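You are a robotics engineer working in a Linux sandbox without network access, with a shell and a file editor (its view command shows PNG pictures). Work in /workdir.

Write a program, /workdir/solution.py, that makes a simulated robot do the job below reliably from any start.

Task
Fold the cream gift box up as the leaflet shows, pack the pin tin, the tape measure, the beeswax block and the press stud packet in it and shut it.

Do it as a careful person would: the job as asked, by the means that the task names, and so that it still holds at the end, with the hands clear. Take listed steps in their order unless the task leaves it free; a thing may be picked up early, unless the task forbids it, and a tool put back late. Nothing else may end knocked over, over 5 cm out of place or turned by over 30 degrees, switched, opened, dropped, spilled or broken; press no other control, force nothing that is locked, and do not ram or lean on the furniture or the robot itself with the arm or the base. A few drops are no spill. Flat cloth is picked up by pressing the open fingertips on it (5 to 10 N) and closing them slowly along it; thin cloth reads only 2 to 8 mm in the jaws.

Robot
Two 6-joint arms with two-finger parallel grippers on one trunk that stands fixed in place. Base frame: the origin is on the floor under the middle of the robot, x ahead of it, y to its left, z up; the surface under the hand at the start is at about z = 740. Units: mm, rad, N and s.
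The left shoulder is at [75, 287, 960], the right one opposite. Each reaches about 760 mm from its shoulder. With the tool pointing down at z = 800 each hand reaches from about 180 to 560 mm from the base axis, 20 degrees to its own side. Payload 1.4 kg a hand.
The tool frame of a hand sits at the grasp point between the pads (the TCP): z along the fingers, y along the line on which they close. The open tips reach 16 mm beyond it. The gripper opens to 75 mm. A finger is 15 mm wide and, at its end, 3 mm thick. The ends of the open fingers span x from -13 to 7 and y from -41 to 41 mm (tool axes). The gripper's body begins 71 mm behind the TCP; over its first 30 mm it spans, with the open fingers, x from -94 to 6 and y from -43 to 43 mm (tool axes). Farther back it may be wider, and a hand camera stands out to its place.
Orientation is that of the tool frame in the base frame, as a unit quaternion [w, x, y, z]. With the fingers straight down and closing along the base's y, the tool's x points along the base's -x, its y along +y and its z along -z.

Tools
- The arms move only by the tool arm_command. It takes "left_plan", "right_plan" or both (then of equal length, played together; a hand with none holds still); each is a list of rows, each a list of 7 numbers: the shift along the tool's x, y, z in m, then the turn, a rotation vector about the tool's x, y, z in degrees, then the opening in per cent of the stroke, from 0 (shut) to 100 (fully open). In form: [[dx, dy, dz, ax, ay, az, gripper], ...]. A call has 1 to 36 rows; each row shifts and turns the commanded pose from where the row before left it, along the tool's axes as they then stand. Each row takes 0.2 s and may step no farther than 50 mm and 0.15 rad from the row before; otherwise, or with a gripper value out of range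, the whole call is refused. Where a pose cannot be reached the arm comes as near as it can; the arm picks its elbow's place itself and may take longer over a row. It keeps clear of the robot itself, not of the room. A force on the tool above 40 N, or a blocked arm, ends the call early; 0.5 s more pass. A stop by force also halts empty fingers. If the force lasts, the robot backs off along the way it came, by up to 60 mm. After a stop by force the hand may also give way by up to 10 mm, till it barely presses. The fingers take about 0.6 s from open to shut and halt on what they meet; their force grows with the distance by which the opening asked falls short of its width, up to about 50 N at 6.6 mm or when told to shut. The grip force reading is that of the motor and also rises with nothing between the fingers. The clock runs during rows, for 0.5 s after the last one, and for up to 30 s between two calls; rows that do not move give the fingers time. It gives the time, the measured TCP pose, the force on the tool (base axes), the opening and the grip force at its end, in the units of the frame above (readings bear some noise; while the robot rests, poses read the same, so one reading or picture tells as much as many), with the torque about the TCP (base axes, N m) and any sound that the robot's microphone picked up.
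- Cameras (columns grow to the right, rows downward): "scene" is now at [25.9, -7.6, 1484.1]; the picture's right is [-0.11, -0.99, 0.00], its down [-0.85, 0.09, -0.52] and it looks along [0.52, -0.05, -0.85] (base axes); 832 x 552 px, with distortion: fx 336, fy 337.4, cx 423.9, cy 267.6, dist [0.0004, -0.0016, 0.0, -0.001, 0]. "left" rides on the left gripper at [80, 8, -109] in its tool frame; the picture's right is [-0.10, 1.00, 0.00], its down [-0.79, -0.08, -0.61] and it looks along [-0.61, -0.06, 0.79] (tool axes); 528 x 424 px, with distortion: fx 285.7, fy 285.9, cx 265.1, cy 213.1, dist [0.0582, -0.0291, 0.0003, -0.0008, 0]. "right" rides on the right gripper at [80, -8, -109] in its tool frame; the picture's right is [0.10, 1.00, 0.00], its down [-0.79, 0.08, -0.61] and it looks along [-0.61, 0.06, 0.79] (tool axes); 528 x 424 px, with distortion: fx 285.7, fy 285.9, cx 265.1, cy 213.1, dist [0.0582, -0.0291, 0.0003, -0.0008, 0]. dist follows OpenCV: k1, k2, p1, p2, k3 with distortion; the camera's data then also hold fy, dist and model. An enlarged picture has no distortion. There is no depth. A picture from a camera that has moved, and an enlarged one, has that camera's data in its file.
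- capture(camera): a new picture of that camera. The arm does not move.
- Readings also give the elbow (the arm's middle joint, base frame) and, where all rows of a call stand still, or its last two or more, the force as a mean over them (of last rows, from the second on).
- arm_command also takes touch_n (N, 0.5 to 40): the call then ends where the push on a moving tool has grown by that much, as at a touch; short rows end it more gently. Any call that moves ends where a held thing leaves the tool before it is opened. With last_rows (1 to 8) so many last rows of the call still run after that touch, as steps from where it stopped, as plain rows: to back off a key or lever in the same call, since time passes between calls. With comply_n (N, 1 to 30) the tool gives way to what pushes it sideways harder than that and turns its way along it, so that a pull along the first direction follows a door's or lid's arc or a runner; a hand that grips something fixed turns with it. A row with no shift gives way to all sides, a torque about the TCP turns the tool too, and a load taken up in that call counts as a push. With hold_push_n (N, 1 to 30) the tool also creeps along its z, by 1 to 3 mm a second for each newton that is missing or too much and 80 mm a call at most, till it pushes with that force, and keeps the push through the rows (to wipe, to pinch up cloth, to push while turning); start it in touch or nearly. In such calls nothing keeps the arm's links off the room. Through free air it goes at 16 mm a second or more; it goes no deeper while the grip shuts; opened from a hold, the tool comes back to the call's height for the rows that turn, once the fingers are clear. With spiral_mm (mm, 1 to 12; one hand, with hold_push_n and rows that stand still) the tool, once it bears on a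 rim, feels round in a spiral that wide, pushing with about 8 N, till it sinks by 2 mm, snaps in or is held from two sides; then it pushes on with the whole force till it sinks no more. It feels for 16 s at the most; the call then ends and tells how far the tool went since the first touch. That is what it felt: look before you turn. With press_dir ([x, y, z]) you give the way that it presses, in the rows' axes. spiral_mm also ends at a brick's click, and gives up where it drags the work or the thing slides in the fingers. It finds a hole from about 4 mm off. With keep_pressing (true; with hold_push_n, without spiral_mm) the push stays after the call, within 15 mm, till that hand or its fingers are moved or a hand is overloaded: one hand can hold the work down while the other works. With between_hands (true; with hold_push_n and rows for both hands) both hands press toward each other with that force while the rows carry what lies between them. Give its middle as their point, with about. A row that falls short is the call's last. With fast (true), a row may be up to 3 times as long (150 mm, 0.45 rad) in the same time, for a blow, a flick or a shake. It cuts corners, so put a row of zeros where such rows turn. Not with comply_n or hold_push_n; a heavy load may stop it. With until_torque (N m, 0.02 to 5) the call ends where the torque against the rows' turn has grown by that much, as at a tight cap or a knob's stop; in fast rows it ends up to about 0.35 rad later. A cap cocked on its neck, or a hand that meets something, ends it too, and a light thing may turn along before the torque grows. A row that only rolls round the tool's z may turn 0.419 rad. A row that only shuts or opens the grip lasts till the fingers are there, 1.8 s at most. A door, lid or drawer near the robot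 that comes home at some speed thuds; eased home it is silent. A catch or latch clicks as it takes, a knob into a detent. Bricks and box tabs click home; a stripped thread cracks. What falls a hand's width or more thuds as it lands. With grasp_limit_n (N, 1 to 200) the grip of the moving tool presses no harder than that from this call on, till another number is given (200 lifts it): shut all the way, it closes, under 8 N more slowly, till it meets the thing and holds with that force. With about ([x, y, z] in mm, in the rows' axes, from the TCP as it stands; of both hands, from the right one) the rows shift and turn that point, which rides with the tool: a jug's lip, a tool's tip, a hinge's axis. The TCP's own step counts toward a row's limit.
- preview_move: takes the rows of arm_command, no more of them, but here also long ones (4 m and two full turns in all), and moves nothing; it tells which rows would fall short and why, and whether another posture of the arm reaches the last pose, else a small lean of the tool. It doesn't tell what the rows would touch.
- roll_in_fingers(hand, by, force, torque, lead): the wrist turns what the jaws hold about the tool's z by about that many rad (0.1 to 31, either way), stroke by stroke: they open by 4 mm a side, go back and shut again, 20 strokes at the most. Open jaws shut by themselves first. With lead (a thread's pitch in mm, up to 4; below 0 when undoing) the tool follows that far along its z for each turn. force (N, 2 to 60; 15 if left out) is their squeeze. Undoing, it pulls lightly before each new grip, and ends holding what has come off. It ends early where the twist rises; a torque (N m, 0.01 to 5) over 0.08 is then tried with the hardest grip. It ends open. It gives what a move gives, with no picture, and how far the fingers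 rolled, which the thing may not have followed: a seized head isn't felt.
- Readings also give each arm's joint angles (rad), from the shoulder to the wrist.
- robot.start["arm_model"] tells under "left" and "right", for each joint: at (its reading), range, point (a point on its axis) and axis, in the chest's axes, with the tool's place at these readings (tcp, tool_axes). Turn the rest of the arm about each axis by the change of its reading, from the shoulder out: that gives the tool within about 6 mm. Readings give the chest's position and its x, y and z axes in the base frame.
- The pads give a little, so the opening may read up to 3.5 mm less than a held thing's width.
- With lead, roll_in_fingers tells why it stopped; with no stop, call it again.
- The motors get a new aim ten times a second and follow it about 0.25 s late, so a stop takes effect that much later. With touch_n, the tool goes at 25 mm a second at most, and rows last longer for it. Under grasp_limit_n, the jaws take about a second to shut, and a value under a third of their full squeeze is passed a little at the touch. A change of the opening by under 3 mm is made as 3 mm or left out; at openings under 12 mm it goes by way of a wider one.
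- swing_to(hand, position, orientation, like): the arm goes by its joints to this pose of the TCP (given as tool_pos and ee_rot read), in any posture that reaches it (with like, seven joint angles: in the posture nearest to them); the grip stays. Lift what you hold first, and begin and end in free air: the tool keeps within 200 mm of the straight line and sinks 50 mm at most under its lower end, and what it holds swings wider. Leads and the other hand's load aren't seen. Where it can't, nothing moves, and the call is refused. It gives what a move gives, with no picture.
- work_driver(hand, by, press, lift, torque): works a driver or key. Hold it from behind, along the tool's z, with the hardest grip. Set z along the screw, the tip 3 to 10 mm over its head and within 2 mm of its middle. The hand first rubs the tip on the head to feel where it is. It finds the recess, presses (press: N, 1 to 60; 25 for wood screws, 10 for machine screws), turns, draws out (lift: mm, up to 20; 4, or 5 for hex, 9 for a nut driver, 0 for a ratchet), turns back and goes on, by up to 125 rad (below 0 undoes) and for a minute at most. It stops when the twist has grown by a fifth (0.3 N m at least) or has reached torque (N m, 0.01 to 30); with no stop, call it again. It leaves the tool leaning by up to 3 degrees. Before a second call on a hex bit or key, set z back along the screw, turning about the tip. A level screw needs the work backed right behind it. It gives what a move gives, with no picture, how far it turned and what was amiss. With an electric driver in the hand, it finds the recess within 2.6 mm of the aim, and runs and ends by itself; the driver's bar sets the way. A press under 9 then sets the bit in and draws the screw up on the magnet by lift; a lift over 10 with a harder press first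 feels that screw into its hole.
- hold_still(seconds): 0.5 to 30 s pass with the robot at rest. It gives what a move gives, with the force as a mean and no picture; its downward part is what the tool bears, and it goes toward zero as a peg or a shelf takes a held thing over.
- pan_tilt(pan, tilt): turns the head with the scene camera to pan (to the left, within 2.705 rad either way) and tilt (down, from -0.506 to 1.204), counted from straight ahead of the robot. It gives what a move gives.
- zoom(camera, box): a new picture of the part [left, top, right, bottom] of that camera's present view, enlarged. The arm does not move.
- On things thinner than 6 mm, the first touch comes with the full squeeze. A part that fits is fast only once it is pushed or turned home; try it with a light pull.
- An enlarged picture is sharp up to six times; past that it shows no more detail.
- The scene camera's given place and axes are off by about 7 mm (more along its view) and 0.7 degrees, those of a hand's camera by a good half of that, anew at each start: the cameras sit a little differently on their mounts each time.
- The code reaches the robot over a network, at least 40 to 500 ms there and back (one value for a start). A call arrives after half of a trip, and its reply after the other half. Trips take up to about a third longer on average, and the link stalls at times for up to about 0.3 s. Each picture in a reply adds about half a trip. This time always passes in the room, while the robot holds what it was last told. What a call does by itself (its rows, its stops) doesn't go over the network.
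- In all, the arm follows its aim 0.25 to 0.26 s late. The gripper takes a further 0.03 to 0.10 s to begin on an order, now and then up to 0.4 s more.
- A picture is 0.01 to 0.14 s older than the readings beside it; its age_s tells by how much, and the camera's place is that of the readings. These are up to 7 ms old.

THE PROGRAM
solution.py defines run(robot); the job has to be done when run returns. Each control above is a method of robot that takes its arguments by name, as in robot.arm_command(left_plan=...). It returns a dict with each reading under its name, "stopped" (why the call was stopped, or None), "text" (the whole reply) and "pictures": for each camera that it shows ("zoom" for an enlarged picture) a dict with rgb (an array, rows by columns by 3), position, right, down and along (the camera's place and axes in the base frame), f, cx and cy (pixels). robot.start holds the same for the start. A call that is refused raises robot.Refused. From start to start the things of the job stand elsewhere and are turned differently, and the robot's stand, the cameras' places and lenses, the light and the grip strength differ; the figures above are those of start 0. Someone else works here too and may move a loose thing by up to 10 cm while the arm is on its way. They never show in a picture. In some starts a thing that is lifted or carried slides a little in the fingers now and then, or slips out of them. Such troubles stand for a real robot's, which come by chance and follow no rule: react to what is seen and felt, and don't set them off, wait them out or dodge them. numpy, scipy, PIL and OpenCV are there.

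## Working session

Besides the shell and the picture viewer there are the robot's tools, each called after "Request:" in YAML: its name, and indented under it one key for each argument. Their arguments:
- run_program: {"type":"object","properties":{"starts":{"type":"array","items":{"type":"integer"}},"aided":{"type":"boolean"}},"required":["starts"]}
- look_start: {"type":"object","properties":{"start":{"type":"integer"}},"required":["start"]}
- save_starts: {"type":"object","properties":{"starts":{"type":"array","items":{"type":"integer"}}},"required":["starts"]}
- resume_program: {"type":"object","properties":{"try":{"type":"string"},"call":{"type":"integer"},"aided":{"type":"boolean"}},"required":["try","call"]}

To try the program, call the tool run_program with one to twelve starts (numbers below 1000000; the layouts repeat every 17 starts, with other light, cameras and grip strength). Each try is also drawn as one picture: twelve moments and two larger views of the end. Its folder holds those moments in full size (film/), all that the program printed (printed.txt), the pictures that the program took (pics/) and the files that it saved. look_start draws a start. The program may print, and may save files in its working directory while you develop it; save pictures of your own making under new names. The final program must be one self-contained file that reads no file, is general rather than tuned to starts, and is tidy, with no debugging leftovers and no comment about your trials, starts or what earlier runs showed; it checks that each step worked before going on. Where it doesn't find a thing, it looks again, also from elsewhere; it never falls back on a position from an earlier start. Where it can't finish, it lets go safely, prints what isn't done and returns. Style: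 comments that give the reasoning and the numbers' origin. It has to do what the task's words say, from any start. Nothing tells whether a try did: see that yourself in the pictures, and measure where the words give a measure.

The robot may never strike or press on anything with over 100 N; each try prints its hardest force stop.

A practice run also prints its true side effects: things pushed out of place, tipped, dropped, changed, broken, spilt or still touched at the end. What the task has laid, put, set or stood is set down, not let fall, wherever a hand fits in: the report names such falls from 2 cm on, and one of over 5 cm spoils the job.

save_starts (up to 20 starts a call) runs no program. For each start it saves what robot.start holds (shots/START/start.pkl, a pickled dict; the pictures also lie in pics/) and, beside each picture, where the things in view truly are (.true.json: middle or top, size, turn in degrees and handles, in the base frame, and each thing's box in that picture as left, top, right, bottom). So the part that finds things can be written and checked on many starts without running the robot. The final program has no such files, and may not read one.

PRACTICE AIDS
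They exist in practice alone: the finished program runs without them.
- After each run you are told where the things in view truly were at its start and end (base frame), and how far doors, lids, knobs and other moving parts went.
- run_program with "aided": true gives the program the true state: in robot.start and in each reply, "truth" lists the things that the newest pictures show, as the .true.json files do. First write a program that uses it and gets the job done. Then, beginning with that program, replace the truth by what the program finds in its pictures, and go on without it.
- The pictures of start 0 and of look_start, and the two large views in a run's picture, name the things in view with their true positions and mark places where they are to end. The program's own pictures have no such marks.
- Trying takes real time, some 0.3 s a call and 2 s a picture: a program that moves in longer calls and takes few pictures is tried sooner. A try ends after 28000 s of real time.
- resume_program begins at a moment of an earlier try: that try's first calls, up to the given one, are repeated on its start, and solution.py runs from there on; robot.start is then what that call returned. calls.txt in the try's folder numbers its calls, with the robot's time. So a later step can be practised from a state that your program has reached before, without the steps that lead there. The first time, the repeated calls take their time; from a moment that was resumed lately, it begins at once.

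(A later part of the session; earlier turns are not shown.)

Request:
run_program:
  starts: [3400,3402,3403,3405,3406,3409,3410,3413,3414,3416]

```text
start 3400: the program ran to its end; ended at 1406 s after 689 calls; force stops 0; side effects: none; picture: runs/079_start3400/film.png
truly, at the start (base frame, mm): cream gift box middle [353.0, -239.0, 741.0], turned 156.0 degrees; pin tin middle [259.0, 216.0, 749.0], turned -103.0 degrees; cream gift box inside top [352.0, -240.0, 742.0], turned 156.0 degrees; tape measure middle [350.0, 31.0, 750.0], turned 169.0 degrees; beeswax block middle [366.0, 111.0, 749.0], turned 59.0 degrees; press stud packet middle [510.0, 11.0, 749.0], turned 54.0 degrees; cream gift box front wall middle [397.0, -141.0, 741.0], turned to -0.0 degrees (shut 90.0, open 0.0); cream gift box wall top middle [410.0, -114.0, 741.0], turned to -0.0 degrees (shut 90.0, open 0.0); cream gift box inner wall middle [422.0, -87.0, 741.0], turned to -0.0 degrees (shut 90.0, open 0.0); cream gift box right front ear middle [285.0, -91.0, 741.0], turned to -0.0 degrees (shut 90.0, open 0.0); cream gift box right side middle [240.0, -188.0, 741.0], turned to -0.0 degrees (shut 90.0, open 0.0); cream gift box left front ear middle [509.0, -193.0, 741.0], turned to -0.0 degrees (shut 90.0, open 0.0); cream gift box left side middle [465.0, -290.0, 741.0], turned to -0.0 degrees (shut 90.0, open 0.0); cream gift box back wall middle [309.0, -336.0, 741.0], turned to -0.0 degrees (shut 90.0, open 0.0); cream gift box right back ear middle [197.0, -285.0, 741.0], turned to 0.0 degrees (shut 90.0, open 0.0); cream gift box left back ear middle [421.0, -387.0, 741.0], turned to 0.0 degrees (shut 90.0, open 0.0)
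truly, at the end (base frame, mm): cream gift box middle [360.0, -67.0, 741.0], turned 172.0 degrees; tape measure middle [321.0, -30.0, 752.0], turned 115.0 degrees; cream gift box back wall middle [349.0, -147.0, 769.0], turned to 87.9 degrees (shut 90.0, open 0.0); cream gift box wall top middle [370.0, 10.0, 796.0], turned to 86.8 degrees (shut 90.0, open 0.0); cream gift box front wall middle [370.0, 12.0, 769.0], turned to 89.5 degrees (shut 90.0, open 0.0); cream gift box inner wall middle [370.0, 7.0, 769.0], turned to 92.4 degrees (shut 90.0, open 0.0); cream gift box lid flap middle [369.0, 4.0, 766.0], turned to 85.5 degrees (shut 90.0, open 0.0)
truly, parts that move: cream gift box front wall turns from 90 (shut) to 0 (open) degrees: -0 at the start, -4.4 to 91.1 on the way, 89.5 at the end; cream gift box wall top turns from 90 (shut) to 0 (open) degrees: -0 at the start, -0 to 99.7 on the way, 86.8 at the end; cream gift box inner wall turns from 90 (shut) to 0 (open) degrees: -0 at the start, -0 to 100.8 on the way, 92.4 at the end; cream gift box right front ear turns from 90 (shut) to 0 (open) degrees: -0 at the start, -52.2 to 164.2 on the way, 89.6 at the end; cream gift box right side turns from 90 (shut) to 0 (open) degrees: -0 at the start, -0 to 155.6 on the way, 90.1 at the end; cream gift box left front ear turns from 90 (shut) to 0 (open) degrees: -0 at the start, -27.7 to 163.7 on the way, 89.6 at the end; cream gift box left side turns from 90 (shut) to 0 (open) degrees: -0 at the start, -0 to 148.4 on the way, 89.5 at the end; cream gift box back wall turns from 90 (shut) to 0 (open) degrees: -0 at the start, -2.4 to 90.6 on the way, 87.9 at the end
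The box is folded, packed and shut.

start 3402: the program ran to its end; ended at 1561 s after 751 calls; force stops 0; side effects: none; picture: runs/079_start3402/film.png
truly, at the start (base frame, mm): cream gift box middle [373.0, -191.0, 741.0], turned 143.0 degrees; pin tin middle [315.0, 43.0, 749.0], turned 147.0 degrees; cream gift box inside top [372.0, -192.0, 742.0], turned 143.0 degrees; tape measure middle [368.0, 205.0, 750.0], turned 140.0 degrees; beeswax block middle [280.0, 205.0, 749.0], turned 14.0 degrees; press stud packet middle [487.0, 67.0, 749.0], turned -156.0 degrees; cream gift box right side middle [274.0, -116.0, 741.0], turned to 0.0 degrees (shut 90.0, open 0.0); cream gift box right front ear middle [339.0, -31.0, 741.0], turned to -0.0 degrees (shut 90.0, open 0.0); cream gift box right back ear middle [211.0, -201.0, 741.0], turned to 0.0 degrees (shut 90.0, open 0.0); cream gift box front wall middle [438.0, -105.0, 741.0], turned to -0.0 degrees (shut 90.0, open 0.0); cream gift box wall top middle [456.0, -81.0, 741.0], turned to -0.0 degrees (shut 90.0, open 0.0); cream gift box back wall middle [309.0, -276.0, 741.0], turned to -0.0 degrees (shut 90.0, open 0.0); cream gift box inner wall middle [473.0, -58.0, 741.0], turned to -0.0 degrees (shut 90.0, open 0.0); cream gift box left side middle [472.0, -265.0, 741.0], turned to 0.0 degrees (shut 90.0, open 0.0); cream gift box left front ear middle [536.0, -180.0, 741.0], turned to -0.0 degrees (shut 90.0, open 0.0); cream gift box right lid wing middle [153.0, -293.0, 741.0], turned to 0.0 degrees (shut 90.0, open 0.0)
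truly, at the end (base frame, mm): cream gift box middle [368.0, -63.0, 741.0], turned 173.0 degrees; pin tin middle [413.0, -37.0, 751.0], turned 93.0 degrees; tape measure middle [334.0, -32.0, 752.0], turned 57.0 degrees; press stud packet middle [406.0, -100.0, 751.0], turned 85.0 degrees; cream gift box back wall middle [359.0, -143.0, 769.0], turned to 87.9 degrees (shut 90.0, open 0.0); box leaflet middle [664.0, -341.0, 873.0], turned -92.0 degrees; cream gift box left back ear middle [425.0, -148.0, 768.0], turned to 89.5 degrees (shut 90.0, open 0.0); cream gift box wall top middle [377.0, 14.0, 796.0], turned to 89.0 degrees (shut 90.0, open 0.0); cream gift box front wall middle [377.0, 16.0, 769.0], turned to 89.5 degrees (shut 90.0, open 0.0); cream gift box inner wall middle [377.0, 11.0, 769.0], turned to 90.3 degrees (shut 90.0, open 0.0); cream gift box lid flap middle [376.0, 8.0, 766.0], turned to 85.5 degrees (shut 90.0, open 0.0)
truly, parts that move: cream gift box right side turns from 90 (shut) to 0 (open) degrees: 0 at the start, 0 to 158.1 on the way, 90.5 at the end; cream gift box right front ear turns from 90 (shut) to 0 (open) degrees: -0 at the start, -61.5 to 162.1 on the way, 89.6 at the end; cream gift box right back ear turns from 90 (shut) to 0 (open) degrees: 0 at the start, -61.5 to 159.1 on the way, 89.5 at the end; cream gift box front wall turns from 90 (shut) to 0 (open) degrees: -0 at the start, -3.6 to 90.6 on the way, 89.5 at the end; cream gift box wall top turns from 90 (shut) to 0 (open) degrees: -0 at the start, -0 to 102.7 on the way, 89 at the end; cream gift box back wall turns from 90 (shut) to 0 (open) degrees: -0 at the start, -14.2 to 90.5 on the way, 87.9 at the end; cream gift box inner wall turns from 90 (shut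) to 0 (open) degrees: -0 at the start, -0 to 98.3 on the way, 90.3 at the end; cream gift box left side turns from 90 (shut) to 0 (open) degrees: 0 at the start, 0 to 149.4 on the way, 90 at the end
The box is folded, packed and shut.

start 3403: the program ran to its end; ended at 1310 s after 638 calls; force stops 0; side effects: none; picture: runs/079_start3403/film.png
truly, at the start (base frame, mm): cream gift box middle [480.0, -363.0, 741.0], turned 164.0 degrees; pin tin middle [583.0, -54.0, 749.0], turned -148.0 degrees; tape measure middle [390.0, -37.0, 750.0], turned -142.0 degrees; beeswax block middle [491.0, 38.0, 749.0], turned -112.0 degrees; press stud packet middle [460.0, 127.0, 749.0], turned -161.0 degrees; cream gift box right side middle [361.0, -329.0, 741.0], turned to 0.0 degrees (shut 90.0, open 0.0); cream gift box right front ear middle [390.0, -227.0, 741.0], turned to -0.0 degrees (shut 90.0, open 0.0); cream gift box right back ear middle [332.0, -432.0, 741.0], turned to 0.0 degrees (shut 90.0, open 0.0); cream gift box front wall middle [509.0, -260.0, 741.0], turned to -0.0 degrees (shut 90.0, open 0.0); cream gift box wall top middle [517.0, -232.0, 741.0], turned to -0.0 degrees (shut 90.0, open 0.0); cream gift box back wall middle [450.0, -467.0, 741.0], turned to -0.0 degrees (shut 90.0, open 0.0); cream gift box right lid wing middle [311.0, -538.0, 741.0], turned to 0.0 degrees (shut 90.0, open 0.0); cream gift box inner wall middle [525.0, -203.0, 741.0], turned to -0.0 degrees (shut 90.0, open 0.0); cream gift box lid middle [422.0, -566.0, 741.0], turned to 0.0 degrees (shut 90.0, open 0.0); cream gift box left side middle [598.0, -397.0, 741.0], turned to 0.0 degrees (shut 90.0, open 0.0); cream gift box left front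 ear middle [627.0, -295.0, 741.0], turned to -0.0 degrees (shut 90.0, open 0.0)
truly, at the end (base frame, mm): cream gift box middle [393.0, -117.0, 741.0], turned -175.0 degrees; pin tin middle [379.0, 232.0, 749.0], turned -129.0 degrees; cream gift box inside top [393.0, -118.0, 742.0], turned -175.0 degrees; tape measure middle [346.0, 165.0, 750.0], turned -122.0 degrees; beeswax block middle [538.0, 183.0, 749.0], turned -104.0 degrees; press stud packet middle [444.0, 185.0, 749.0], turned 163.0 degrees; cream gift box lid flap middle [418.0, -426.0, 741.0], turned to 0.0 degrees (shut 90.0, open 0.0); cream gift box right lid wing middle [297.0, -340.0, 741.0], turned to 0.1 degrees (shut 90.0, open 0.0); cream gift box lid middle [410.0, -327.0, 741.0], turned to -0.0 degrees (shut 90.0, open 0.0); cream gift box right back ear middle [290.0, -227.0, 769.0], turned to -35.5 degrees (shut 90.0, open 0.0); cream gift box left lid wing middle [524.0, -322.0, 741.0], turned to 0.0 degrees (shut 90.0, open 0.0); cream gift box back wall middle [401.0, -224.0, 741.0], turned to -0.0 degrees (shut 90.0, open 0.0); cream gift box right side middle [299.0, -125.0, 769.0], turned to 94.1 degrees (shut 90.0, open 0.0); cream gift box inner wall middle [379.0, 49.0, 741.0], turned to 0.0 degrees (shut 90.0, open 0.0); cream gift box left back ear middle [524.0, -213.0, 741.0], turned to 0.0 degrees (shut 90.0, open 0.0); cream gift box wall top middle [381.0, 20.0, 741.0], turned to -0.0 degrees (shut 90.0, open 0.0)
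truly, parts that move: cream gift box right side turns from 90 (shut) to 0 (open) degrees: 0 at the start, -1.6 to 158.9 on the way, 94.1 at the end; cream gift box right front ear turns from 90 (shut) to 0 (open) degrees: -0 at the start, -64.3 to -0 on the way, -35.5 at the end; cream gift box right back ear turns from 90 (shut) to 0 (open) degrees: 0 at the start, -64.3 to 48.3 on the way, -35.5 at the end; cream gift box front wall turns from 90 (shut) to 0 (open) degrees: -0 at the start, -0 to 0.5 on the way, 0 at the end; cream gift box wall top turns from 90 (shut) to 0 (open) degrees: -0 at the start, -0 to -0 on the way, -0 at the end; cream gift box back wall turns from 90 (shut) to 0 (open) degrees: -0 at the start, -2 to -0 on the way, -0 at the end; cream gift box right lid wing turns from 90 (shut) to 0 (open) degrees: 0 at the start, 0 to 0.1 on the way, 0.1 at the end; cream gift box inner wall turns from 90 (shut) to 0 (open) degrees: -0 at the start, -0 to -0 on the way, 0 at the end
Trying to fold up the far side wall: the left hand cannot reach [513. -20. 741.]
Trying to fold up the far side wall: the left hand cannot reach [513.   5. 825.]
Trying to fold up the far side wall: the left hand cannot reach [511. -25. 744.]
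Not done: fold up the far side wall; fold in the near back ear; fold in the far back ear; fold in the near front ear; fold in the far front ear; fold up the front wall; roll the inner wall over and lock its tabs; fold up the back wall with the lid; fold in the lid's near wing; fold in the lid's far wing; fold in the lid's flap; set the tray ready for packing; pack the four things; shut the lid

start 3405: the program ran to its end; ended at 1382 s after 633 calls; force stops 0; side effects: none; picture: runs/079_start3405/film.png
truly, at the start (base frame, mm): cream gift box middle [445.0, -65.0, 741.0], turned -149.0 degrees; pin tin middle [432.0, 326.0, 749.0], turned -66.0 degrees; cream gift box inside top [445.0, -66.0, 742.0], turned -149.0 degrees; tape measure middle [463.0, 213.0, 750.0], turned 137.0 degrees; beeswax block middle [606.0, 110.0, 749.0], turned -81.0 degrees; press stud packet middle [605.0, 329.0, 749.0], turned -118.0 degrees; cream gift box right lid wing middle [459.0, -307.0, 741.0], turned to 0.0 degrees (shut 90.0, open 0.0); cream gift box right back ear middle [395.0, -220.0, 741.0], turned to 0.0 degrees (shut 90.0, open 0.0); cream gift box lid flap middle [606.0, -329.0, 741.0], turned to -0.0 degrees (shut 90.0, open 0.0); cream gift box lid middle [554.0, -245.0, 741.0], turned to 0.0 degrees (shut 90.0, open 0.0); cream gift box back wall middle [500.0, -156.0, 741.0], turned to -0.0 degrees (shut 90.0, open 0.0); cream gift box right side middle [339.0, -129.0, 741.0], turned to 0.0 degrees (shut 90.0, open 0.0); cream gift box left lid wing middle [654.0, -188.0, 741.0], turned to 0.0 degrees (shut 90.0, open 0.0)
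truly, at the end (base frame, mm): cream gift box middle [369.0, -70.0, 741.0], turned 171.0 degrees; tape measure middle [338.0, -36.0, 752.0], turned 54.0 degrees; cream gift box back wall middle [356.0, -150.0, 769.0], turned to 87.9 degrees (shut 90.0, open 0.0); cream gift box wall top middle [381.0, 7.0, 796.0], turned to 88.8 degrees (shut 90.0, open 0.0); cream gift box front wall middle [381.0, 9.0, 769.0], turned to 89.5 degrees (shut 90.0, open 0.0); cream gift box inner wall middle [380.0, 4.0, 769.0], turned to 90.5 degrees (shut 90.0, open 0.0); cream gift box lid flap middle [380.0, 0.0, 766.0], turned to 85.5 degrees (shut 90.0, open 0.0)
truly, parts that move: cream gift box right lid wing turns from 90 (shut) to 0 (open) degrees: 0 at the start, -0.9 to 157.7 on the way, 88.9 at the end; cream gift box right back ear turns from 90 (shut) to 0 (open) degrees: 0 at the start, -70.4 to 163.4 on the way, 89.9 at the end; cream gift box lid flap turns from 90 (shut) to 0 (open) degrees: -0 at the start, -21 to 110.8 on the way, 85.5 at the end; cream gift box lid turns from 90 (shut) to 0 (open) degrees: 0 at the start, -1.8 to 94.4 on the way, 94.4 at the end; cream gift box back wall turns from 90 (shut) to 0 (open) degrees: -0 at the start, -3.6 to 90.6 on the way, 87.9 at the end; cream gift box right side turns from 90 (shut) to 0 (open) degrees: 0 at the start, -0.5 to 160.7 on the way, 90.6 at the end; cream gift box left lid wing turns from 90 (shut) to 0 (open) degrees: 0 at the start, 0 to 161.5 on the way, 89.6 at the end; cream gift box inner wall turns from 90 (shut) to 0 (open) degrees: -0 at the start, -0 to 99.8 on the way, 90.5 at the end
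The box is folded, packed and shut.

start 3406: the program ran to its end; ended at 1318 s after 623 calls; force stops 0; side effects: none; picture: runs/079_start3406/film.png
truly, at the start (base frame, mm): cream gift box middle [395.0, -215.0, 741.0], turned 170.0 degrees; pin tin middle [324.0, 118.0, 749.0], turned -179.0 degrees; cream gift box inside top [395.0, -217.0, 742.0], turned 170.0 degrees; tape measure middle [353.0, 267.0, 750.0], turned -70.0 degrees; beeswax block middle [441.0, 165.0, 749.0], turned 21.0 degrees; press stud packet middle [475.0, 287.0, 749.0], turned -163.0 degrees; cream gift box right front ear middle [292.0, -89.0, 741.0], turned to -0.0 degrees (shut 90.0, open 0.0); cream gift box front wall middle [413.0, -110.0, 741.0], turned to -0.0 degrees (shut 90.0, open 0.0); cream gift box wall top middle [418.0, -80.0, 741.0], turned to -0.0 degrees (shut 90.0, open 0.0); cream gift box inner wall middle [423.0, -51.0, 741.0], turned to -0.0 degrees (shut 90.0, open 0.0); cream gift box right side middle [273.0, -194.0, 741.0], turned to 0.0 degrees (shut 90.0, open 0.0); cream gift box right back ear middle [255.0, -299.0, 741.0], turned to 0.0 degrees (shut 90.0, open 0.0); cream gift box left front ear middle [535.0, -131.0, 741.0], turned to -0.0 degrees (shut 90.0, open 0.0); cream gift box back wall middle [377.0, -321.0, 741.0], turned to -0.0 degrees (shut 90.0, open 0.0); cream gift box left side middle [517.0, -236.0, 741.0], turned to 0.0 degrees (shut 90.0, open 0.0); cream gift box left back ear middle [498.0, -341.0, 741.0], turned to 0.0 degrees (shut 90.0, open 0.0)
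truly, at the end (base frame, mm): tape measure middle [340.0, -37.0, 752.0], turned -168.0 degrees; cream gift box back wall middle [362.0, -150.0, 769.0], turned to 87.9 degrees (shut 90.0, open 0.0); cream gift box wall top middle [386.0, 7.0, 796.0], turned to 87.5 degrees (shut 90.0, open 0.0); cream gift box front wall middle [386.0, 9.0, 769.0], turned to 89.5 degrees (shut 90.0, open 0.0); cream gift box inner wall middle [386.0, 4.0, 769.0], turned to 91.7 degrees (shut 90.0, open 0.0); cream gift box lid flap middle [385.0, 0.0, 766.0], turned to 85.5 degrees (shut 90.0, open 0.0)
truly, parts that move: cream gift box right front ear turns from 90 (shut) to 0 (open) degrees: -0 at the start, -59.2 to 160.9 on the way, 89.6 at the end; cream gift box front wall turns from 90 (shut) to 0 (open) degrees: -0 at the start, -4.7 to 90.6 on the way, 89.5 at the end; cream gift box wall top turns from 90 (shut) to 0 (open) degrees: -0 at the start, -0 to 102.4 on the way, 87.5 at the end; cream gift box inner wall turns from 90 (shut) to 0 (open) degrees: -0 at the start, -0 to 107.1 on the way, 91.7 at the end; cream gift box right side turns from 90 (shut) to 0 (open) degrees: 0 at the start, 0 to 157.5 on the way, 90.5 at the end; cream gift box right back ear turns from 90 (shut) to 0 (open) degrees: 0 at the start, -59.1 to 156 on the way, 89.6 at the end; cream gift box left front ear turns from 90 (shut) to 0 (open) degrees: -0 at the start, -31.2 to 163.2 on the way, 89.6 at the end; cream gift box back wall turns from 90 (shut) to 0 (open) degrees: -0 at the start, -3.5 to 90.5 on the way, 87.9 at the end
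The box is folded, packed and shut.

start 3409: the program ran to its end; ended at 1453 s after 677 calls; force stops 0; side effects: none; picture: runs/079_start3409/film.png
truly, at the start (base frame, mm): cream gift box middle [302.0, -260.0, 741.0], turned -165.0 degrees; pin tin middle [296.0, 147.0, 749.0], turned 36.0 degrees; cream gift box inside top [302.0, -262.0, 742.0], turned -165.0 degrees; tape measure middle [318.0, 39.0, 750.0], turned -122.0 degrees; beeswax block middle [437.0, -2.0, 749.0], turned 118.0 degrees; press stud packet middle [450.0, 81.0, 749.0], turned -1.0 degrees; cream gift box front wall middle [274.0, -157.0, 741.0], turned to -0.0 degrees (shut 90.0, open 0.0); cream gift box left side middle [421.0, -229.0, 741.0], turned to 0.0 degrees (shut 90.0, open 0.0); cream gift box wall top middle [267.0, -128.0, 741.0], turned to -0.0 degrees (shut 90.0, open 0.0); cream gift box left front ear middle [394.0, -126.0, 741.0], turned to -0.0 degrees (shut 90.0, open 0.0); cream gift box inner wall middle [260.0, -99.0, 741.0], turned to -0.0 degrees (shut 90.0, open 0.0); cream gift box back wall middle [329.0, -364.0, 741.0], turned to -0.0 degrees (shut 90.0, open 0.0); cream gift box right side middle [182.0, -292.0, 741.0], turned to 0.0 degrees (shut 90.0, open 0.0); cream gift box left back ear middle [448.0, -332.0, 741.0], turned to 0.0 degrees (shut 90.0, open 0.0); cream gift box right back ear middle [209.0, -395.0, 741.0], turned to 0.0 degrees (shut 90.0, open 0.0); cream gift box lid middle [355.0, -464.0, 741.0], turned to 0.0 degrees (shut 90.0, open 0.0)
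truly, at the end (base frame, mm): cream gift box middle [366.0, -66.0, 741.0], turned 172.0 degrees; pin tin middle [413.0, -37.0, 751.0], turned -32.0 degrees; tape measure middle [331.0, -33.0, 752.0], turned -167.0 degrees; press stud packet middle [402.0, -104.0, 751.0], turned -98.0 degrees; cream gift box back wall middle [355.0, -146.0, 769.0], turned to 87.9 degrees (shut 90.0, open 0.0); cream gift box wall top middle [377.0, 11.0, 796.0], turned to 86.5 degrees (shut 90.0, open 0.0); cream gift box front wall middle [377.0, 13.0, 769.0], turned to 89.5 degrees (shut 90.0, open 0.0); cream gift box inner wall middle [377.0, 8.0, 769.0], turned to 92.7 degrees (shut 90.0, open 0.0); cream gift box lid flap middle [376.0, 4.0, 766.0], turned to 85.5 degrees (shut 90.0, open 0.0); box leaflet middle [651.0, -252.0, 873.0], turned -83.0 degrees
truly, parts that move: cream gift box front wall turns from 90 (shut) to 0 (open) degrees: -0 at the start, -4.3 to 91.3 on the way, 89.5 at the end; cream gift box left side turns from 90 (shut) to 0 (open) degrees: 0 at the start, 0 to 151.1 on the way, 90.1 at the end; cream gift box wall top turns from 90 (shut) to 0 (open) degrees: -0 at the start, -0 to 101.1 on the way, 86.5 at the end; cream gift box left front ear turns from 90 (shut) to 0 (open) degrees: -0 at the start, -34.5 to 164.8 on the way, 89.6 at the end; cream gift box inner wall turns from 90 (shut) to 0 (open) degrees: -0 at the start, -0 to 107.5 on the way, 92.7 at the end; cream gift box back wall turns from 90 (shut) to 0 (open) degrees: -0 at the start, -3.5 to 90.5 on the way, 87.9 at the end; cream gift box right side turns from 90 (shut) to 0 (open) degrees: 0 at the start, 0 to 158.3 on the way, 90.2 at the end; cream gift box left back ear turns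 from 90 (shut) to 0 (open) degrees: 0 at the start, -32.1 to 160.3 on the way, 89.5 at the end
The box is folded, packed and shut.

start 3410: the program ran to its end; ended at 1582 s after 723 calls; force stops 0; side effects: none; picture: runs/079_start3410/film.png
truly, at the start (base frame, mm): cream gift box middle [388.0, -258.0, 741.0], turned -147.0 degrees; pin tin middle [347.0, 172.0, 749.0], turned -99.0 degrees; cream gift box inside top [389.0, -259.0, 742.0], turned -147.0 degrees; tape measure middle [507.0, -4.0, 750.0], turned 0.0 degrees; beeswax block middle [315.0, 39.0, 749.0], turned 129.0 degrees; press stud packet middle [492.0, 139.0, 749.0], turned 110.0 degrees; cream gift box front wall middle [330.0, -168.0, 741.0], turned to -0.0 degrees (shut 90.0, open 0.0); cream gift box wall top middle [314.0, -142.0, 741.0], turned to -0.0 degrees (shut 90.0, open 0.0); cream gift box right front ear middle [227.0, -235.0, 741.0], turned to -0.0 degrees (shut 90.0, open 0.0); cream gift box right side middle [284.0, -325.0, 741.0], turned to 0.0 degrees (shut 90.0, open 0.0); cream gift box inner wall middle [298.0, -118.0, 741.0], turned to -0.0 degrees (shut 90.0, open 0.0); cream gift box back wall middle [446.0, -348.0, 741.0], turned to -0.0 degrees (shut 90.0, open 0.0); cream gift box left front ear middle [434.0, -101.0, 741.0], turned to -0.0 degrees (shut 90.0, open 0.0); cream gift box left side middle [492.0, -191.0, 741.0], turned to 0.0 degrees (shut 90.0, open 0.0); cream gift box right back ear middle [342.0, -414.0, 741.0], turned to 0.0 degrees (shut 90.0, open 0.0); cream gift box left back ear middle [549.0, -281.0, 741.0], turned to 0.0 degrees (shut 90.0, open 0.0)
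truly, at the end (base frame, mm): tape measure middle [330.0, -24.0, 752.0], turned -64.0 degrees; cream gift box back wall middle [356.0, -139.0, 769.0], turned to 87.9 degrees (shut 90.0, open 0.0); cream gift box wall top middle [373.0, 19.0, 796.0], turned to 87.7 degrees (shut 90.0, open 0.0); cream gift box front wall middle [373.0, 21.0, 769.0], turned to 89.5 degrees (shut 90.0, open 0.0); cream gift box inner wall middle [372.0, 16.0, 769.0], turned to 91.5 degrees (shut 90.0, open 0.0); cream gift box lid flap middle [372.0, 12.0, 766.0], turned to 85.5 degrees (shut 90.0, open 0.0)
truly, parts that move: cream gift box front wall turns from 90 (shut) to 0 (open) degrees: -0 at the start, -4.5 to 90.6 on the way, 89.5 at the end; cream gift box wall top turns from 90 (shut) to 0 (open) degrees: -0 at the start, -0 to 102.7 on the way, 87.7 at the end; cream gift box right front ear turns from 90 (shut) to 0 (open) degrees: -0 at the start, -68.9 to 162.1 on the way, 89.6 at the end; cream gift box right side turns from 90 (shut) to 0 (open) degrees: 0 at the start, 0 to 160.2 on the way, 90.6 at the end; cream gift box inner wall turns from 90 (shut) to 0 (open) degrees: -0 at the start, -0 to 107.1 on the way, 91.5 at the end; cream gift box back wall turns from 90 (shut) to 0 (open) degrees: -0 at the start, -3.4 to 90.5 on the way, 87.9 at the end; cream gift box left front ear turns from 90 (shut) to 0 (open) degrees: -0 at the start, -61.2 to 161.9 on the way, 89.6 at the end; cream gift box left side turns from 90 (shut) to 0 (open) degrees: 0 at the start, 0 to 158.2 on the way, 90.3 at the end
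The box is folded, packed and shut.

start 3413: the program ran to its end; ended at 1288 s after 656 calls; force stops 0; side effects: none; picture: runs/079_start3413/film.png
truly, at the start (base frame, mm): cream gift box middle [393.0, -185.0, 741.0], turned 171.0 degrees; pin tin middle [352.0, 210.0, 749.0], turned 10.0 degrees; cream gift box inside top [393.0, -187.0, 742.0], turned 171.0 degrees; tape measure middle [271.0, 197.0, 750.0], turned -109.0 degrees; beeswax block middle [340.0, 76.0, 749.0], turned 177.0 degrees; press stud packet middle [488.0, 65.0, 749.0], turned 63.0 degrees; cream gift box right front ear middle [288.0, -61.0, 741.0], turned to -0.0 degrees (shut 90.0, open 0.0); cream gift box right side middle [271.0, -166.0, 741.0], turned to 0.0 degrees (shut 90.0, open 0.0); cream gift box front wall middle [410.0, -79.0, 741.0], turned to -0.0 degrees (shut 90.0, open 0.0); cream gift box wall top middle [415.0, -50.0, 741.0], turned to -0.0 degrees (shut 90.0, open 0.0); cream gift box inner wall middle [419.0, -21.0, 741.0], turned to -0.0 degrees (shut 90.0, open 0.0); cream gift box right back ear middle [255.0, -272.0, 741.0], turned to 0.0 degrees (shut 90.0, open 0.0); cream gift box back wall middle [377.0, -291.0, 741.0], turned to -0.0 degrees (shut 90.0, open 0.0); cream gift box left front ear middle [532.0, -99.0, 741.0], turned to -0.0 degrees (shut 90.0, open 0.0); cream gift box left side middle [516.0, -204.0, 741.0], turned to 0.0 degrees (shut 90.0, open 0.0); cream gift box left back ear middle [499.0, -310.0, 741.0], turned to 0.0 degrees (shut 90.0, open 0.0)
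truly, at the end (base frame, mm): tape measure middle [331.0, -27.0, 752.0], turned -162.0 degrees; press stud packet middle [404.0, -94.0, 751.0], turned -6.0 degrees; cream gift box back wall middle [359.0, -138.0, 769.0], turned to 87.9 degrees (shut 90.0, open 0.0); cream gift box left back ear middle [426.0, -142.0, 768.0], turned to 89.7 degrees (shut 90.0, open 0.0); cream gift box wall top middle [376.0, 19.0, 796.0], turned to 87.6 degrees (shut 90.0, open 0.0); cream gift box front wall middle [376.0, 21.0, 769.0], turned to 89.5 degrees (shut 90.0, open 0.0); cream gift box inner wall middle [376.0, 16.0, 769.0], turned to 91.7 degrees (shut 90.0, open 0.0); cream gift box lid flap middle [375.0, 13.0, 766.0], turned to 85.5 degrees (shut 90.0, open 0.0)
truly, parts that move: cream gift box right front ear turns from 90 (shut) to 0 (open) degrees: -0 at the start, -59.9 to 160.6 on the way, 89.6 at the end; cream gift box right side turns from 90 (shut) to 0 (open) degrees: 0 at the start, 0 to 157.7 on the way, 90.3 at the end; cream gift box front wall turns from 90 (shut) to 0 (open) degrees: -0 at the start, -4.4 to 90.6 on the way, 89.5 at the end; cream gift box wall top turns from 90 (shut) to 0 (open) degrees: -0 at the start, -0 to 102.8 on the way, 87.6 at the end; cream gift box inner wall turns from 90 (shut) to 0 (open) degrees: -0 at the start, -0 to 106.9 on the way, 91.7 at the end; cream gift box right back ear turns from 90 (shut) to 0 (open) degrees: 0 at the start, -59.8 to 146.1 on the way, 89.5 at the end; cream gift box back wall turns from 90 (shut) to 0 (open) degrees: -0 at the start, -3.8 to 90.5 on the way, 87.9 at the end; cream gift box left front ear turns from 90 (shut) to 0 (open) degrees: -0 at the start, -26.1 to 159.7 on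 the way, 89.6 at the end
Trying to pack the four things: left hand out of reach, approached as far as the arm can: row 2 (row 2: the arm would meet the robot's body; short by 3.0 mm and 0.0 rad)
The box is folded, packed and shut.

start 3414: the program ran to its end; ended at 1145 s after 596 calls; force stops 0; side effects: none; picture: runs/079_start3414/film.png
truly, at the start (base frame, mm): cream gift box middle [483.0, -303.0, 741.0], turned 168.0 degrees; pin tin middle [528.0, 36.0, 749.0], turned 21.0 degrees; cream gift box inside top [483.0, -304.0, 742.0], turned 168.0 degrees; tape measure middle [499.0, 123.0, 750.0], turned -104.0 degrees; beeswax block middle [403.0, 155.0, 749.0], turned 100.0 degrees; press stud packet middle [610.0, 56.0, 749.0], turned 31.0 degrees; cream gift box right front ear middle [385.0, -173.0, 741.0], turned to -0.0 degrees (shut 90.0, open 0.0); cream gift box right side middle [363.0, -277.0, 741.0], turned to 0.0 degrees (shut 90.0, open 0.0); cream gift box front wall middle [506.0, -198.0, 741.0], turned to -0.0 degrees (shut 90.0, open 0.0); cream gift box right back ear middle [341.0, -382.0, 741.0], turned to 0.0 degrees (shut 90.0, open 0.0); cream gift box wall top middle [512.0, -169.0, 741.0], turned to -0.0 degrees (shut 90.0, open 0.0); cream gift box inner wall middle [518.0, -140.0, 741.0], turned to -0.0 degrees (shut 90.0, open 0.0); cream gift box back wall middle [461.0, -408.0, 741.0], turned to -0.0 degrees (shut 90.0, open 0.0); cream gift box right lid wing middle [327.0, -489.0, 741.0], turned to 0.0 degrees (shut 90.0, open 0.0); cream gift box left front ear middle [626.0, -224.0, 741.0], turned to -0.0 degrees (shut 90.0, open 0.0); cream gift box left side middle [604.0, -328.0, 741.0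], turned to 0.0 degrees (shut 90.0, open 0.0)
truly, at the end (base frame, mm): cream gift box middle [377.0, -107.0, 741.0], turned -170.0 degrees; pin tin middle [333.0, 212.0, 749.0], turned 18.0 degrees; cream gift box inside top [377.0, -109.0, 742.0], turned -170.0 degrees; tape measure middle [506.0, 157.0, 750.0], turned -107.0 degrees; beeswax block middle [439.0, 207.0, 749.0], turned 166.0 degrees; press stud packet middle [548.0, 230.0, 749.0], turned 82.0 degrees; cream gift box right lid wing middle [301.0, -338.0, 741.0], turned to 0.0 degrees (shut 90.0, open 0.0); cream gift box lid flap middle [429.0, -413.0, 741.0], turned to 0.0 degrees (shut 90.0, open 0.0); cream gift box lid middle [412.0, -315.0, 741.0], turned to -0.0 degrees (shut 90.0, open 0.0); cream gift box right back ear middle [324.0, -192.0, 768.0], turned to 94.3 degrees (shut 90.0, open 0.0); cream gift box back wall middle [395.0, -213.0, 741.0], turned to 0.0 degrees (shut 90.0, open 0.0); cream gift box left lid wing middle [526.0, -300.0, 741.0], turned to 0.0 degrees (shut 90.0, open 0.0); cream gift box left back ear middle [456.0, -170.0, 769.0], turned to 95.0 degrees (shut 90.0, open 0.0); cream gift box right side middle [283.0, -123.0, 769.0], turned to 90.5 degrees (shut 90.0, open 0.0); cream gift box wall top middle [357.0, 11.0, 781.0], turned to 31.3 degrees (shut 90.0, open 0.0); cream gift box inner wall middle [361.0, -11.0, 797.0], turned to 74.9 degrees (shut 90.0, open 0.0)
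truly, parts that move: cream gift box right front ear turns from 90 (shut) to 0 (open) degrees: -0 at the start, -63.6 to 162 on the way, 88.2 at the end; cream gift box right side turns from 90 (shut) to 0 (open) degrees: 0 at the start, -0.8 to 158.7 on the way, 90.5 at the end; cream gift box front wall turns from 90 (shut) to 0 (open) degrees: -0 at the start, -4.4 to 91.1 on the way, 43.4 at the end; cream gift box right back ear turns from 90 (shut) to 0 (open) degrees: 0 at the start, -63.5 to 160.9 on the way, 94.3 at the end; cream gift box wall top turns from 90 (shut) to 0 (open) degrees: -0 at the start, -0 to 56.7 on the way, 31.3 at the end; cream gift box inner wall turns from 90 (shut) to 0 (open) degrees: -0 at the start, -0 to 125.4 on the way, 74.9 at the end; cream gift box back wall turns from 90 (shut) to 0 (open) degrees: -0 at the start, -3.7 to 1.1 on the way, 0 at the end; cream gift box right lid wing turns from 90 (shut) to 0 (open) degrees: 0 at the start, 0 to 0.1 on the way, 0 at the end
Trying to roll the inner wall over and lock its tabs: the tabs have not clicked into their slots
Trying to roll the inner wall over and lock its tabs: the inner wall does not roll over
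Trying to roll the inner wall over and lock its tabs: the inner wall does not roll over
Not done: roll the inner wall over and lock its tabs; fold up the back wall with the lid; fold in the lid's near wing; fold in the lid's far wing; fold in the lid's flap; set the tray ready for packing; pack the four things; shut the lid

start 3416: the program ran to its end; ended at 1389 s after 712 calls; force stops 0; side effects: none; picture: runs/079_start3416/film.png
truly, at the start (base frame, mm): cream gift box middle [507.0, -151.0, 741.0], turned 166.0 degrees; pin tin middle [397.0, 346.0, 749.0], turned 56.0 degrees; cream gift box inside top [507.0, -152.0, 742.0], turned 166.0 degrees; tape measure middle [413.0, 259.0, 750.0], turned 92.0 degrees; beeswax block middle [515.0, 148.0, 749.0], turned 62.0 degrees; press stud packet middle [418.0, 163.0, 749.0], turned -55.0 degrees; cream gift box right side middle [388.0, -121.0, 741.0], turned to 0.0 degrees (shut 90.0, open 0.0); cream gift box right front ear middle [414.0, -17.0, 741.0], turned to -0.0 degrees (shut 90.0, open 0.0); cream gift box right back ear middle [362.0, -224.0, 741.0], turned to 0.0 degrees (shut 90.0, open 0.0); cream gift box right lid wing middle [344.0, -331.0, 741.0], turned to 0.0 degrees (shut 90.0, open 0.0); cream gift box front wall middle [534.0, -47.0, 741.0], turned to -0.0 degrees (shut 90.0, open 0.0); cream gift box back wall middle [481.0, -255.0, 741.0], turned to -0.0 degrees (shut 90.0, open 0.0); cream gift box inner wall middle [548.0, 11.0, 741.0], turned to -0.0 degrees (shut 90.0, open 0.0); cream gift box wall top middle [541.0, -18.0, 741.0], turned to -0.0 degrees (shut 90.0, open 0.0); cream gift box lid middle [456.0, -355.0, 741.0], turned to 0.0 degrees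 (shut 90.0, open 0.0)
truly, at the end (base frame, mm): cream gift box middle [389.0, -10.0, 741.0], turned -179.0 degrees; pin tin middle [427.0, 24.0, 751.0], turned -34.0 degrees; cream gift box inside top [389.0, -11.0, 742.0], turned -179.0 degrees; tape measure middle [350.0, 16.0, 752.0], turned 18.0 degrees; beeswax block middle [350.0, -46.0, 751.0], turned 0.0 degrees; press stud packet middle [433.0, -30.0, 751.0], turned -86.0 degrees; cream gift box lid flap middle [394.0, -203.0, 927.0], turned to 55.7 degrees (shut 90.0, open 0.0); cream gift box right lid wing middle [296.0, -158.0, 856.0], turned to 79.4 degrees (shut 90.0, open 0.0); cream gift box lid middle [393.0, -172.0, 841.0], turned to 16.7 degrees (shut 90.0, open 0.0); cream gift box wall top middle [387.0, 68.0, 796.0], turned to 86.8 degrees (shut 90.0, open 0.0); cream gift box right front ear middle [320.0, 66.0, 769.0], turned to 89.6 degrees (shut 90.0, open 0.0); cream gift box left lid wing middle [486.0, -153.0, 856.0], turned to 89.2 degrees (shut 90.0, open 0.0); cream gift box front wall middle [387.0, 70.0, 769.0], turned to 89.5 degrees (shut 90.0, open 0.0); cream gift box inner wall middle [387.0, 65.0, 769.0], turned to 92.4 degrees (shut 90.0, open 0.0); cream gift box back wall middle [392.0, -110.0, 759.0], turned to 40.8 degrees (shut 90.0, open 0.0); cream gift box right back ear middle [324.0, -89.0, 769.0], turned to 89.9 degrees (shut 90.0, open 0.0)
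truly, parts that move: cream gift box right side turns from 90 (shut) to 0 (open) degrees: 0 at the start, -0.4 to 158.8 on the way, 89 at the end; cream gift box right front ear turns from 90 (shut) to 0 (open) degrees: -0 at the start, -63.9 to 161.7 on the way, 89.6 at the end; cream gift box right back ear turns from 90 (shut) to 0 (open) degrees: 0 at the start, -63.9 to 152.2 on the way, 89.9 at the end; cream gift box right lid wing turns from 90 (shut) to 0 (open) degrees: 0 at the start, 0 to 156.3 on the way, 79.4 at the end; cream gift box front wall turns from 90 (shut) to 0 (open) degrees: -0 at the start, -4.4 to 90.7 on the way, 89.5 at the end; cream gift box back wall turns from 90 (shut) to 0 (open) degrees: -0 at the start, -4.2 to 91.1 on the way, 40.8 at the end; cream gift box inner wall turns from 90 (shut) to 0 (open) degrees: -0 at the start, -0 to 106.8 on the way, 92.4 at the end; cream gift box wall top turns from 90 (shut) to 0 (open) degrees: -0 at the start, -0 to 102.3 on the way, 86.8 at the end
Trying to shut the lid: the lid does not come over
Trying to shut the lid: the lid does not come over
Trying to shut the lid: the lid does not come over
Not done: shut the lid
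```

```bash
cd /workdir; cmp solution.py dev/final_b.txt && echo same; ls runs/079_start3416/pics | wc -l; grep -E "zoom|capture" runs/079_start3416/calls.txt | tail -32 | tr '\n' ';'
```

```text
same
216
549 1101.4 s capture;568 1134.6 s zoom;569 1135.1 s zoom;574 1141.2 s capture;590 1170.7 s zoom;591 1171.1 s zoom;593 1175.5 s zoom;607 1202.3 s zoom;609 1205.8 s zoom;611 1209.0 s zoom;613 1212.2 s zoom;615 1215.3 s zoom;623 1230.2 s zoom;625 1235.5 s zoom;631 1244.7 s zoom;636 1250.9 s zoom;642 1262.3 s zoom;654 1284.8 s zoom;656 1288.0 s zoom;658 1291.1 s zoom;660 1294.3 s zoom;662 1297.1 s zoom;670 1312.0 s zoom;672 1317.2 s zoom;677 1325.2 s zoom;681 1330.4 s zoom;687 1341.9 s zoom;697 1361.9 s zoom;699 1365.0 s zoom;701 1368.1 s zoom;703 1371.1 s zoom;705 1374.0 s zoom;
```

View /workdir/runs/079_start3416/film.png

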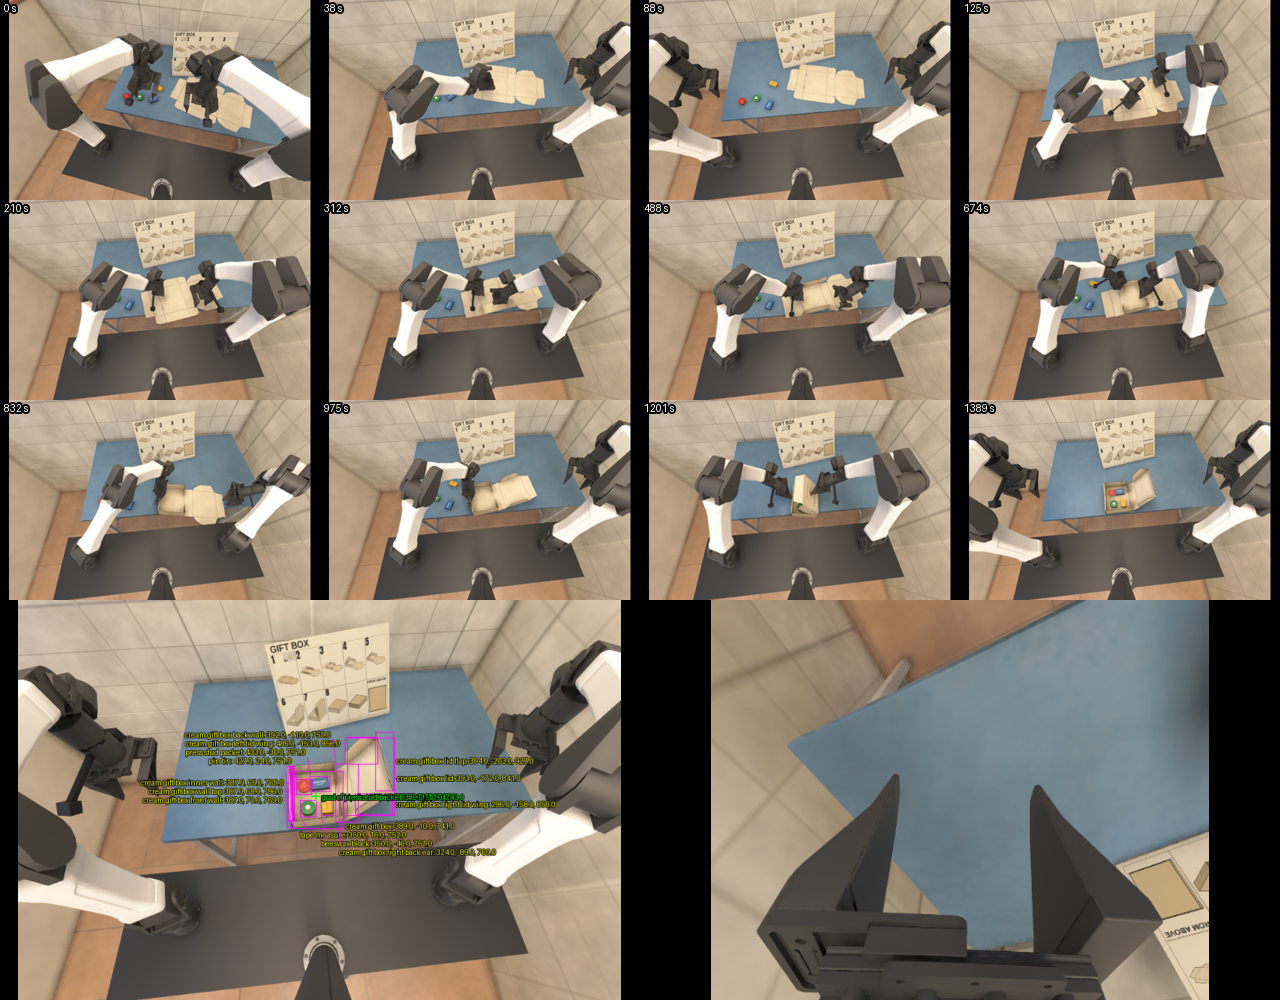

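```bash
cd /workdir; ls dev; wc -l dev/p?_*.py; ls runs | tail -15
```

```text
cal.py
coll.py
dbg.py
dry.py
ed.py
evl.py
final_a.txt
final_b.txt
geo.py
jl.py
jstat.py
lab.py
lg.sh
mk.py
mont.py
ov.py
p1_base.py
p2_model.py
p3_place.py
p4_items.py
p5_fold.py
p6_run.py
pic.py
sc.py
t0.py
topview.py
v1.py
wrap.py
x1.py
x2.py
x3.py
x4.py
x5.py
x6.py
  325 dev/p1_base.py
  443 dev/p2_model.py
  263 dev/p3_place.py
  205 dev/p4_items.py
  628 dev/p5_fold.py
   60 dev/p6_run.py
 1924 total
078_start1726
078_start1727
078_start1730
078_start1731
078_start1747
079_start3400
079_start3402
079_start3403
079_start3405
079_start3406
079_start3409
079_start3410
079_start3413
079_start3414
079_start3416
```

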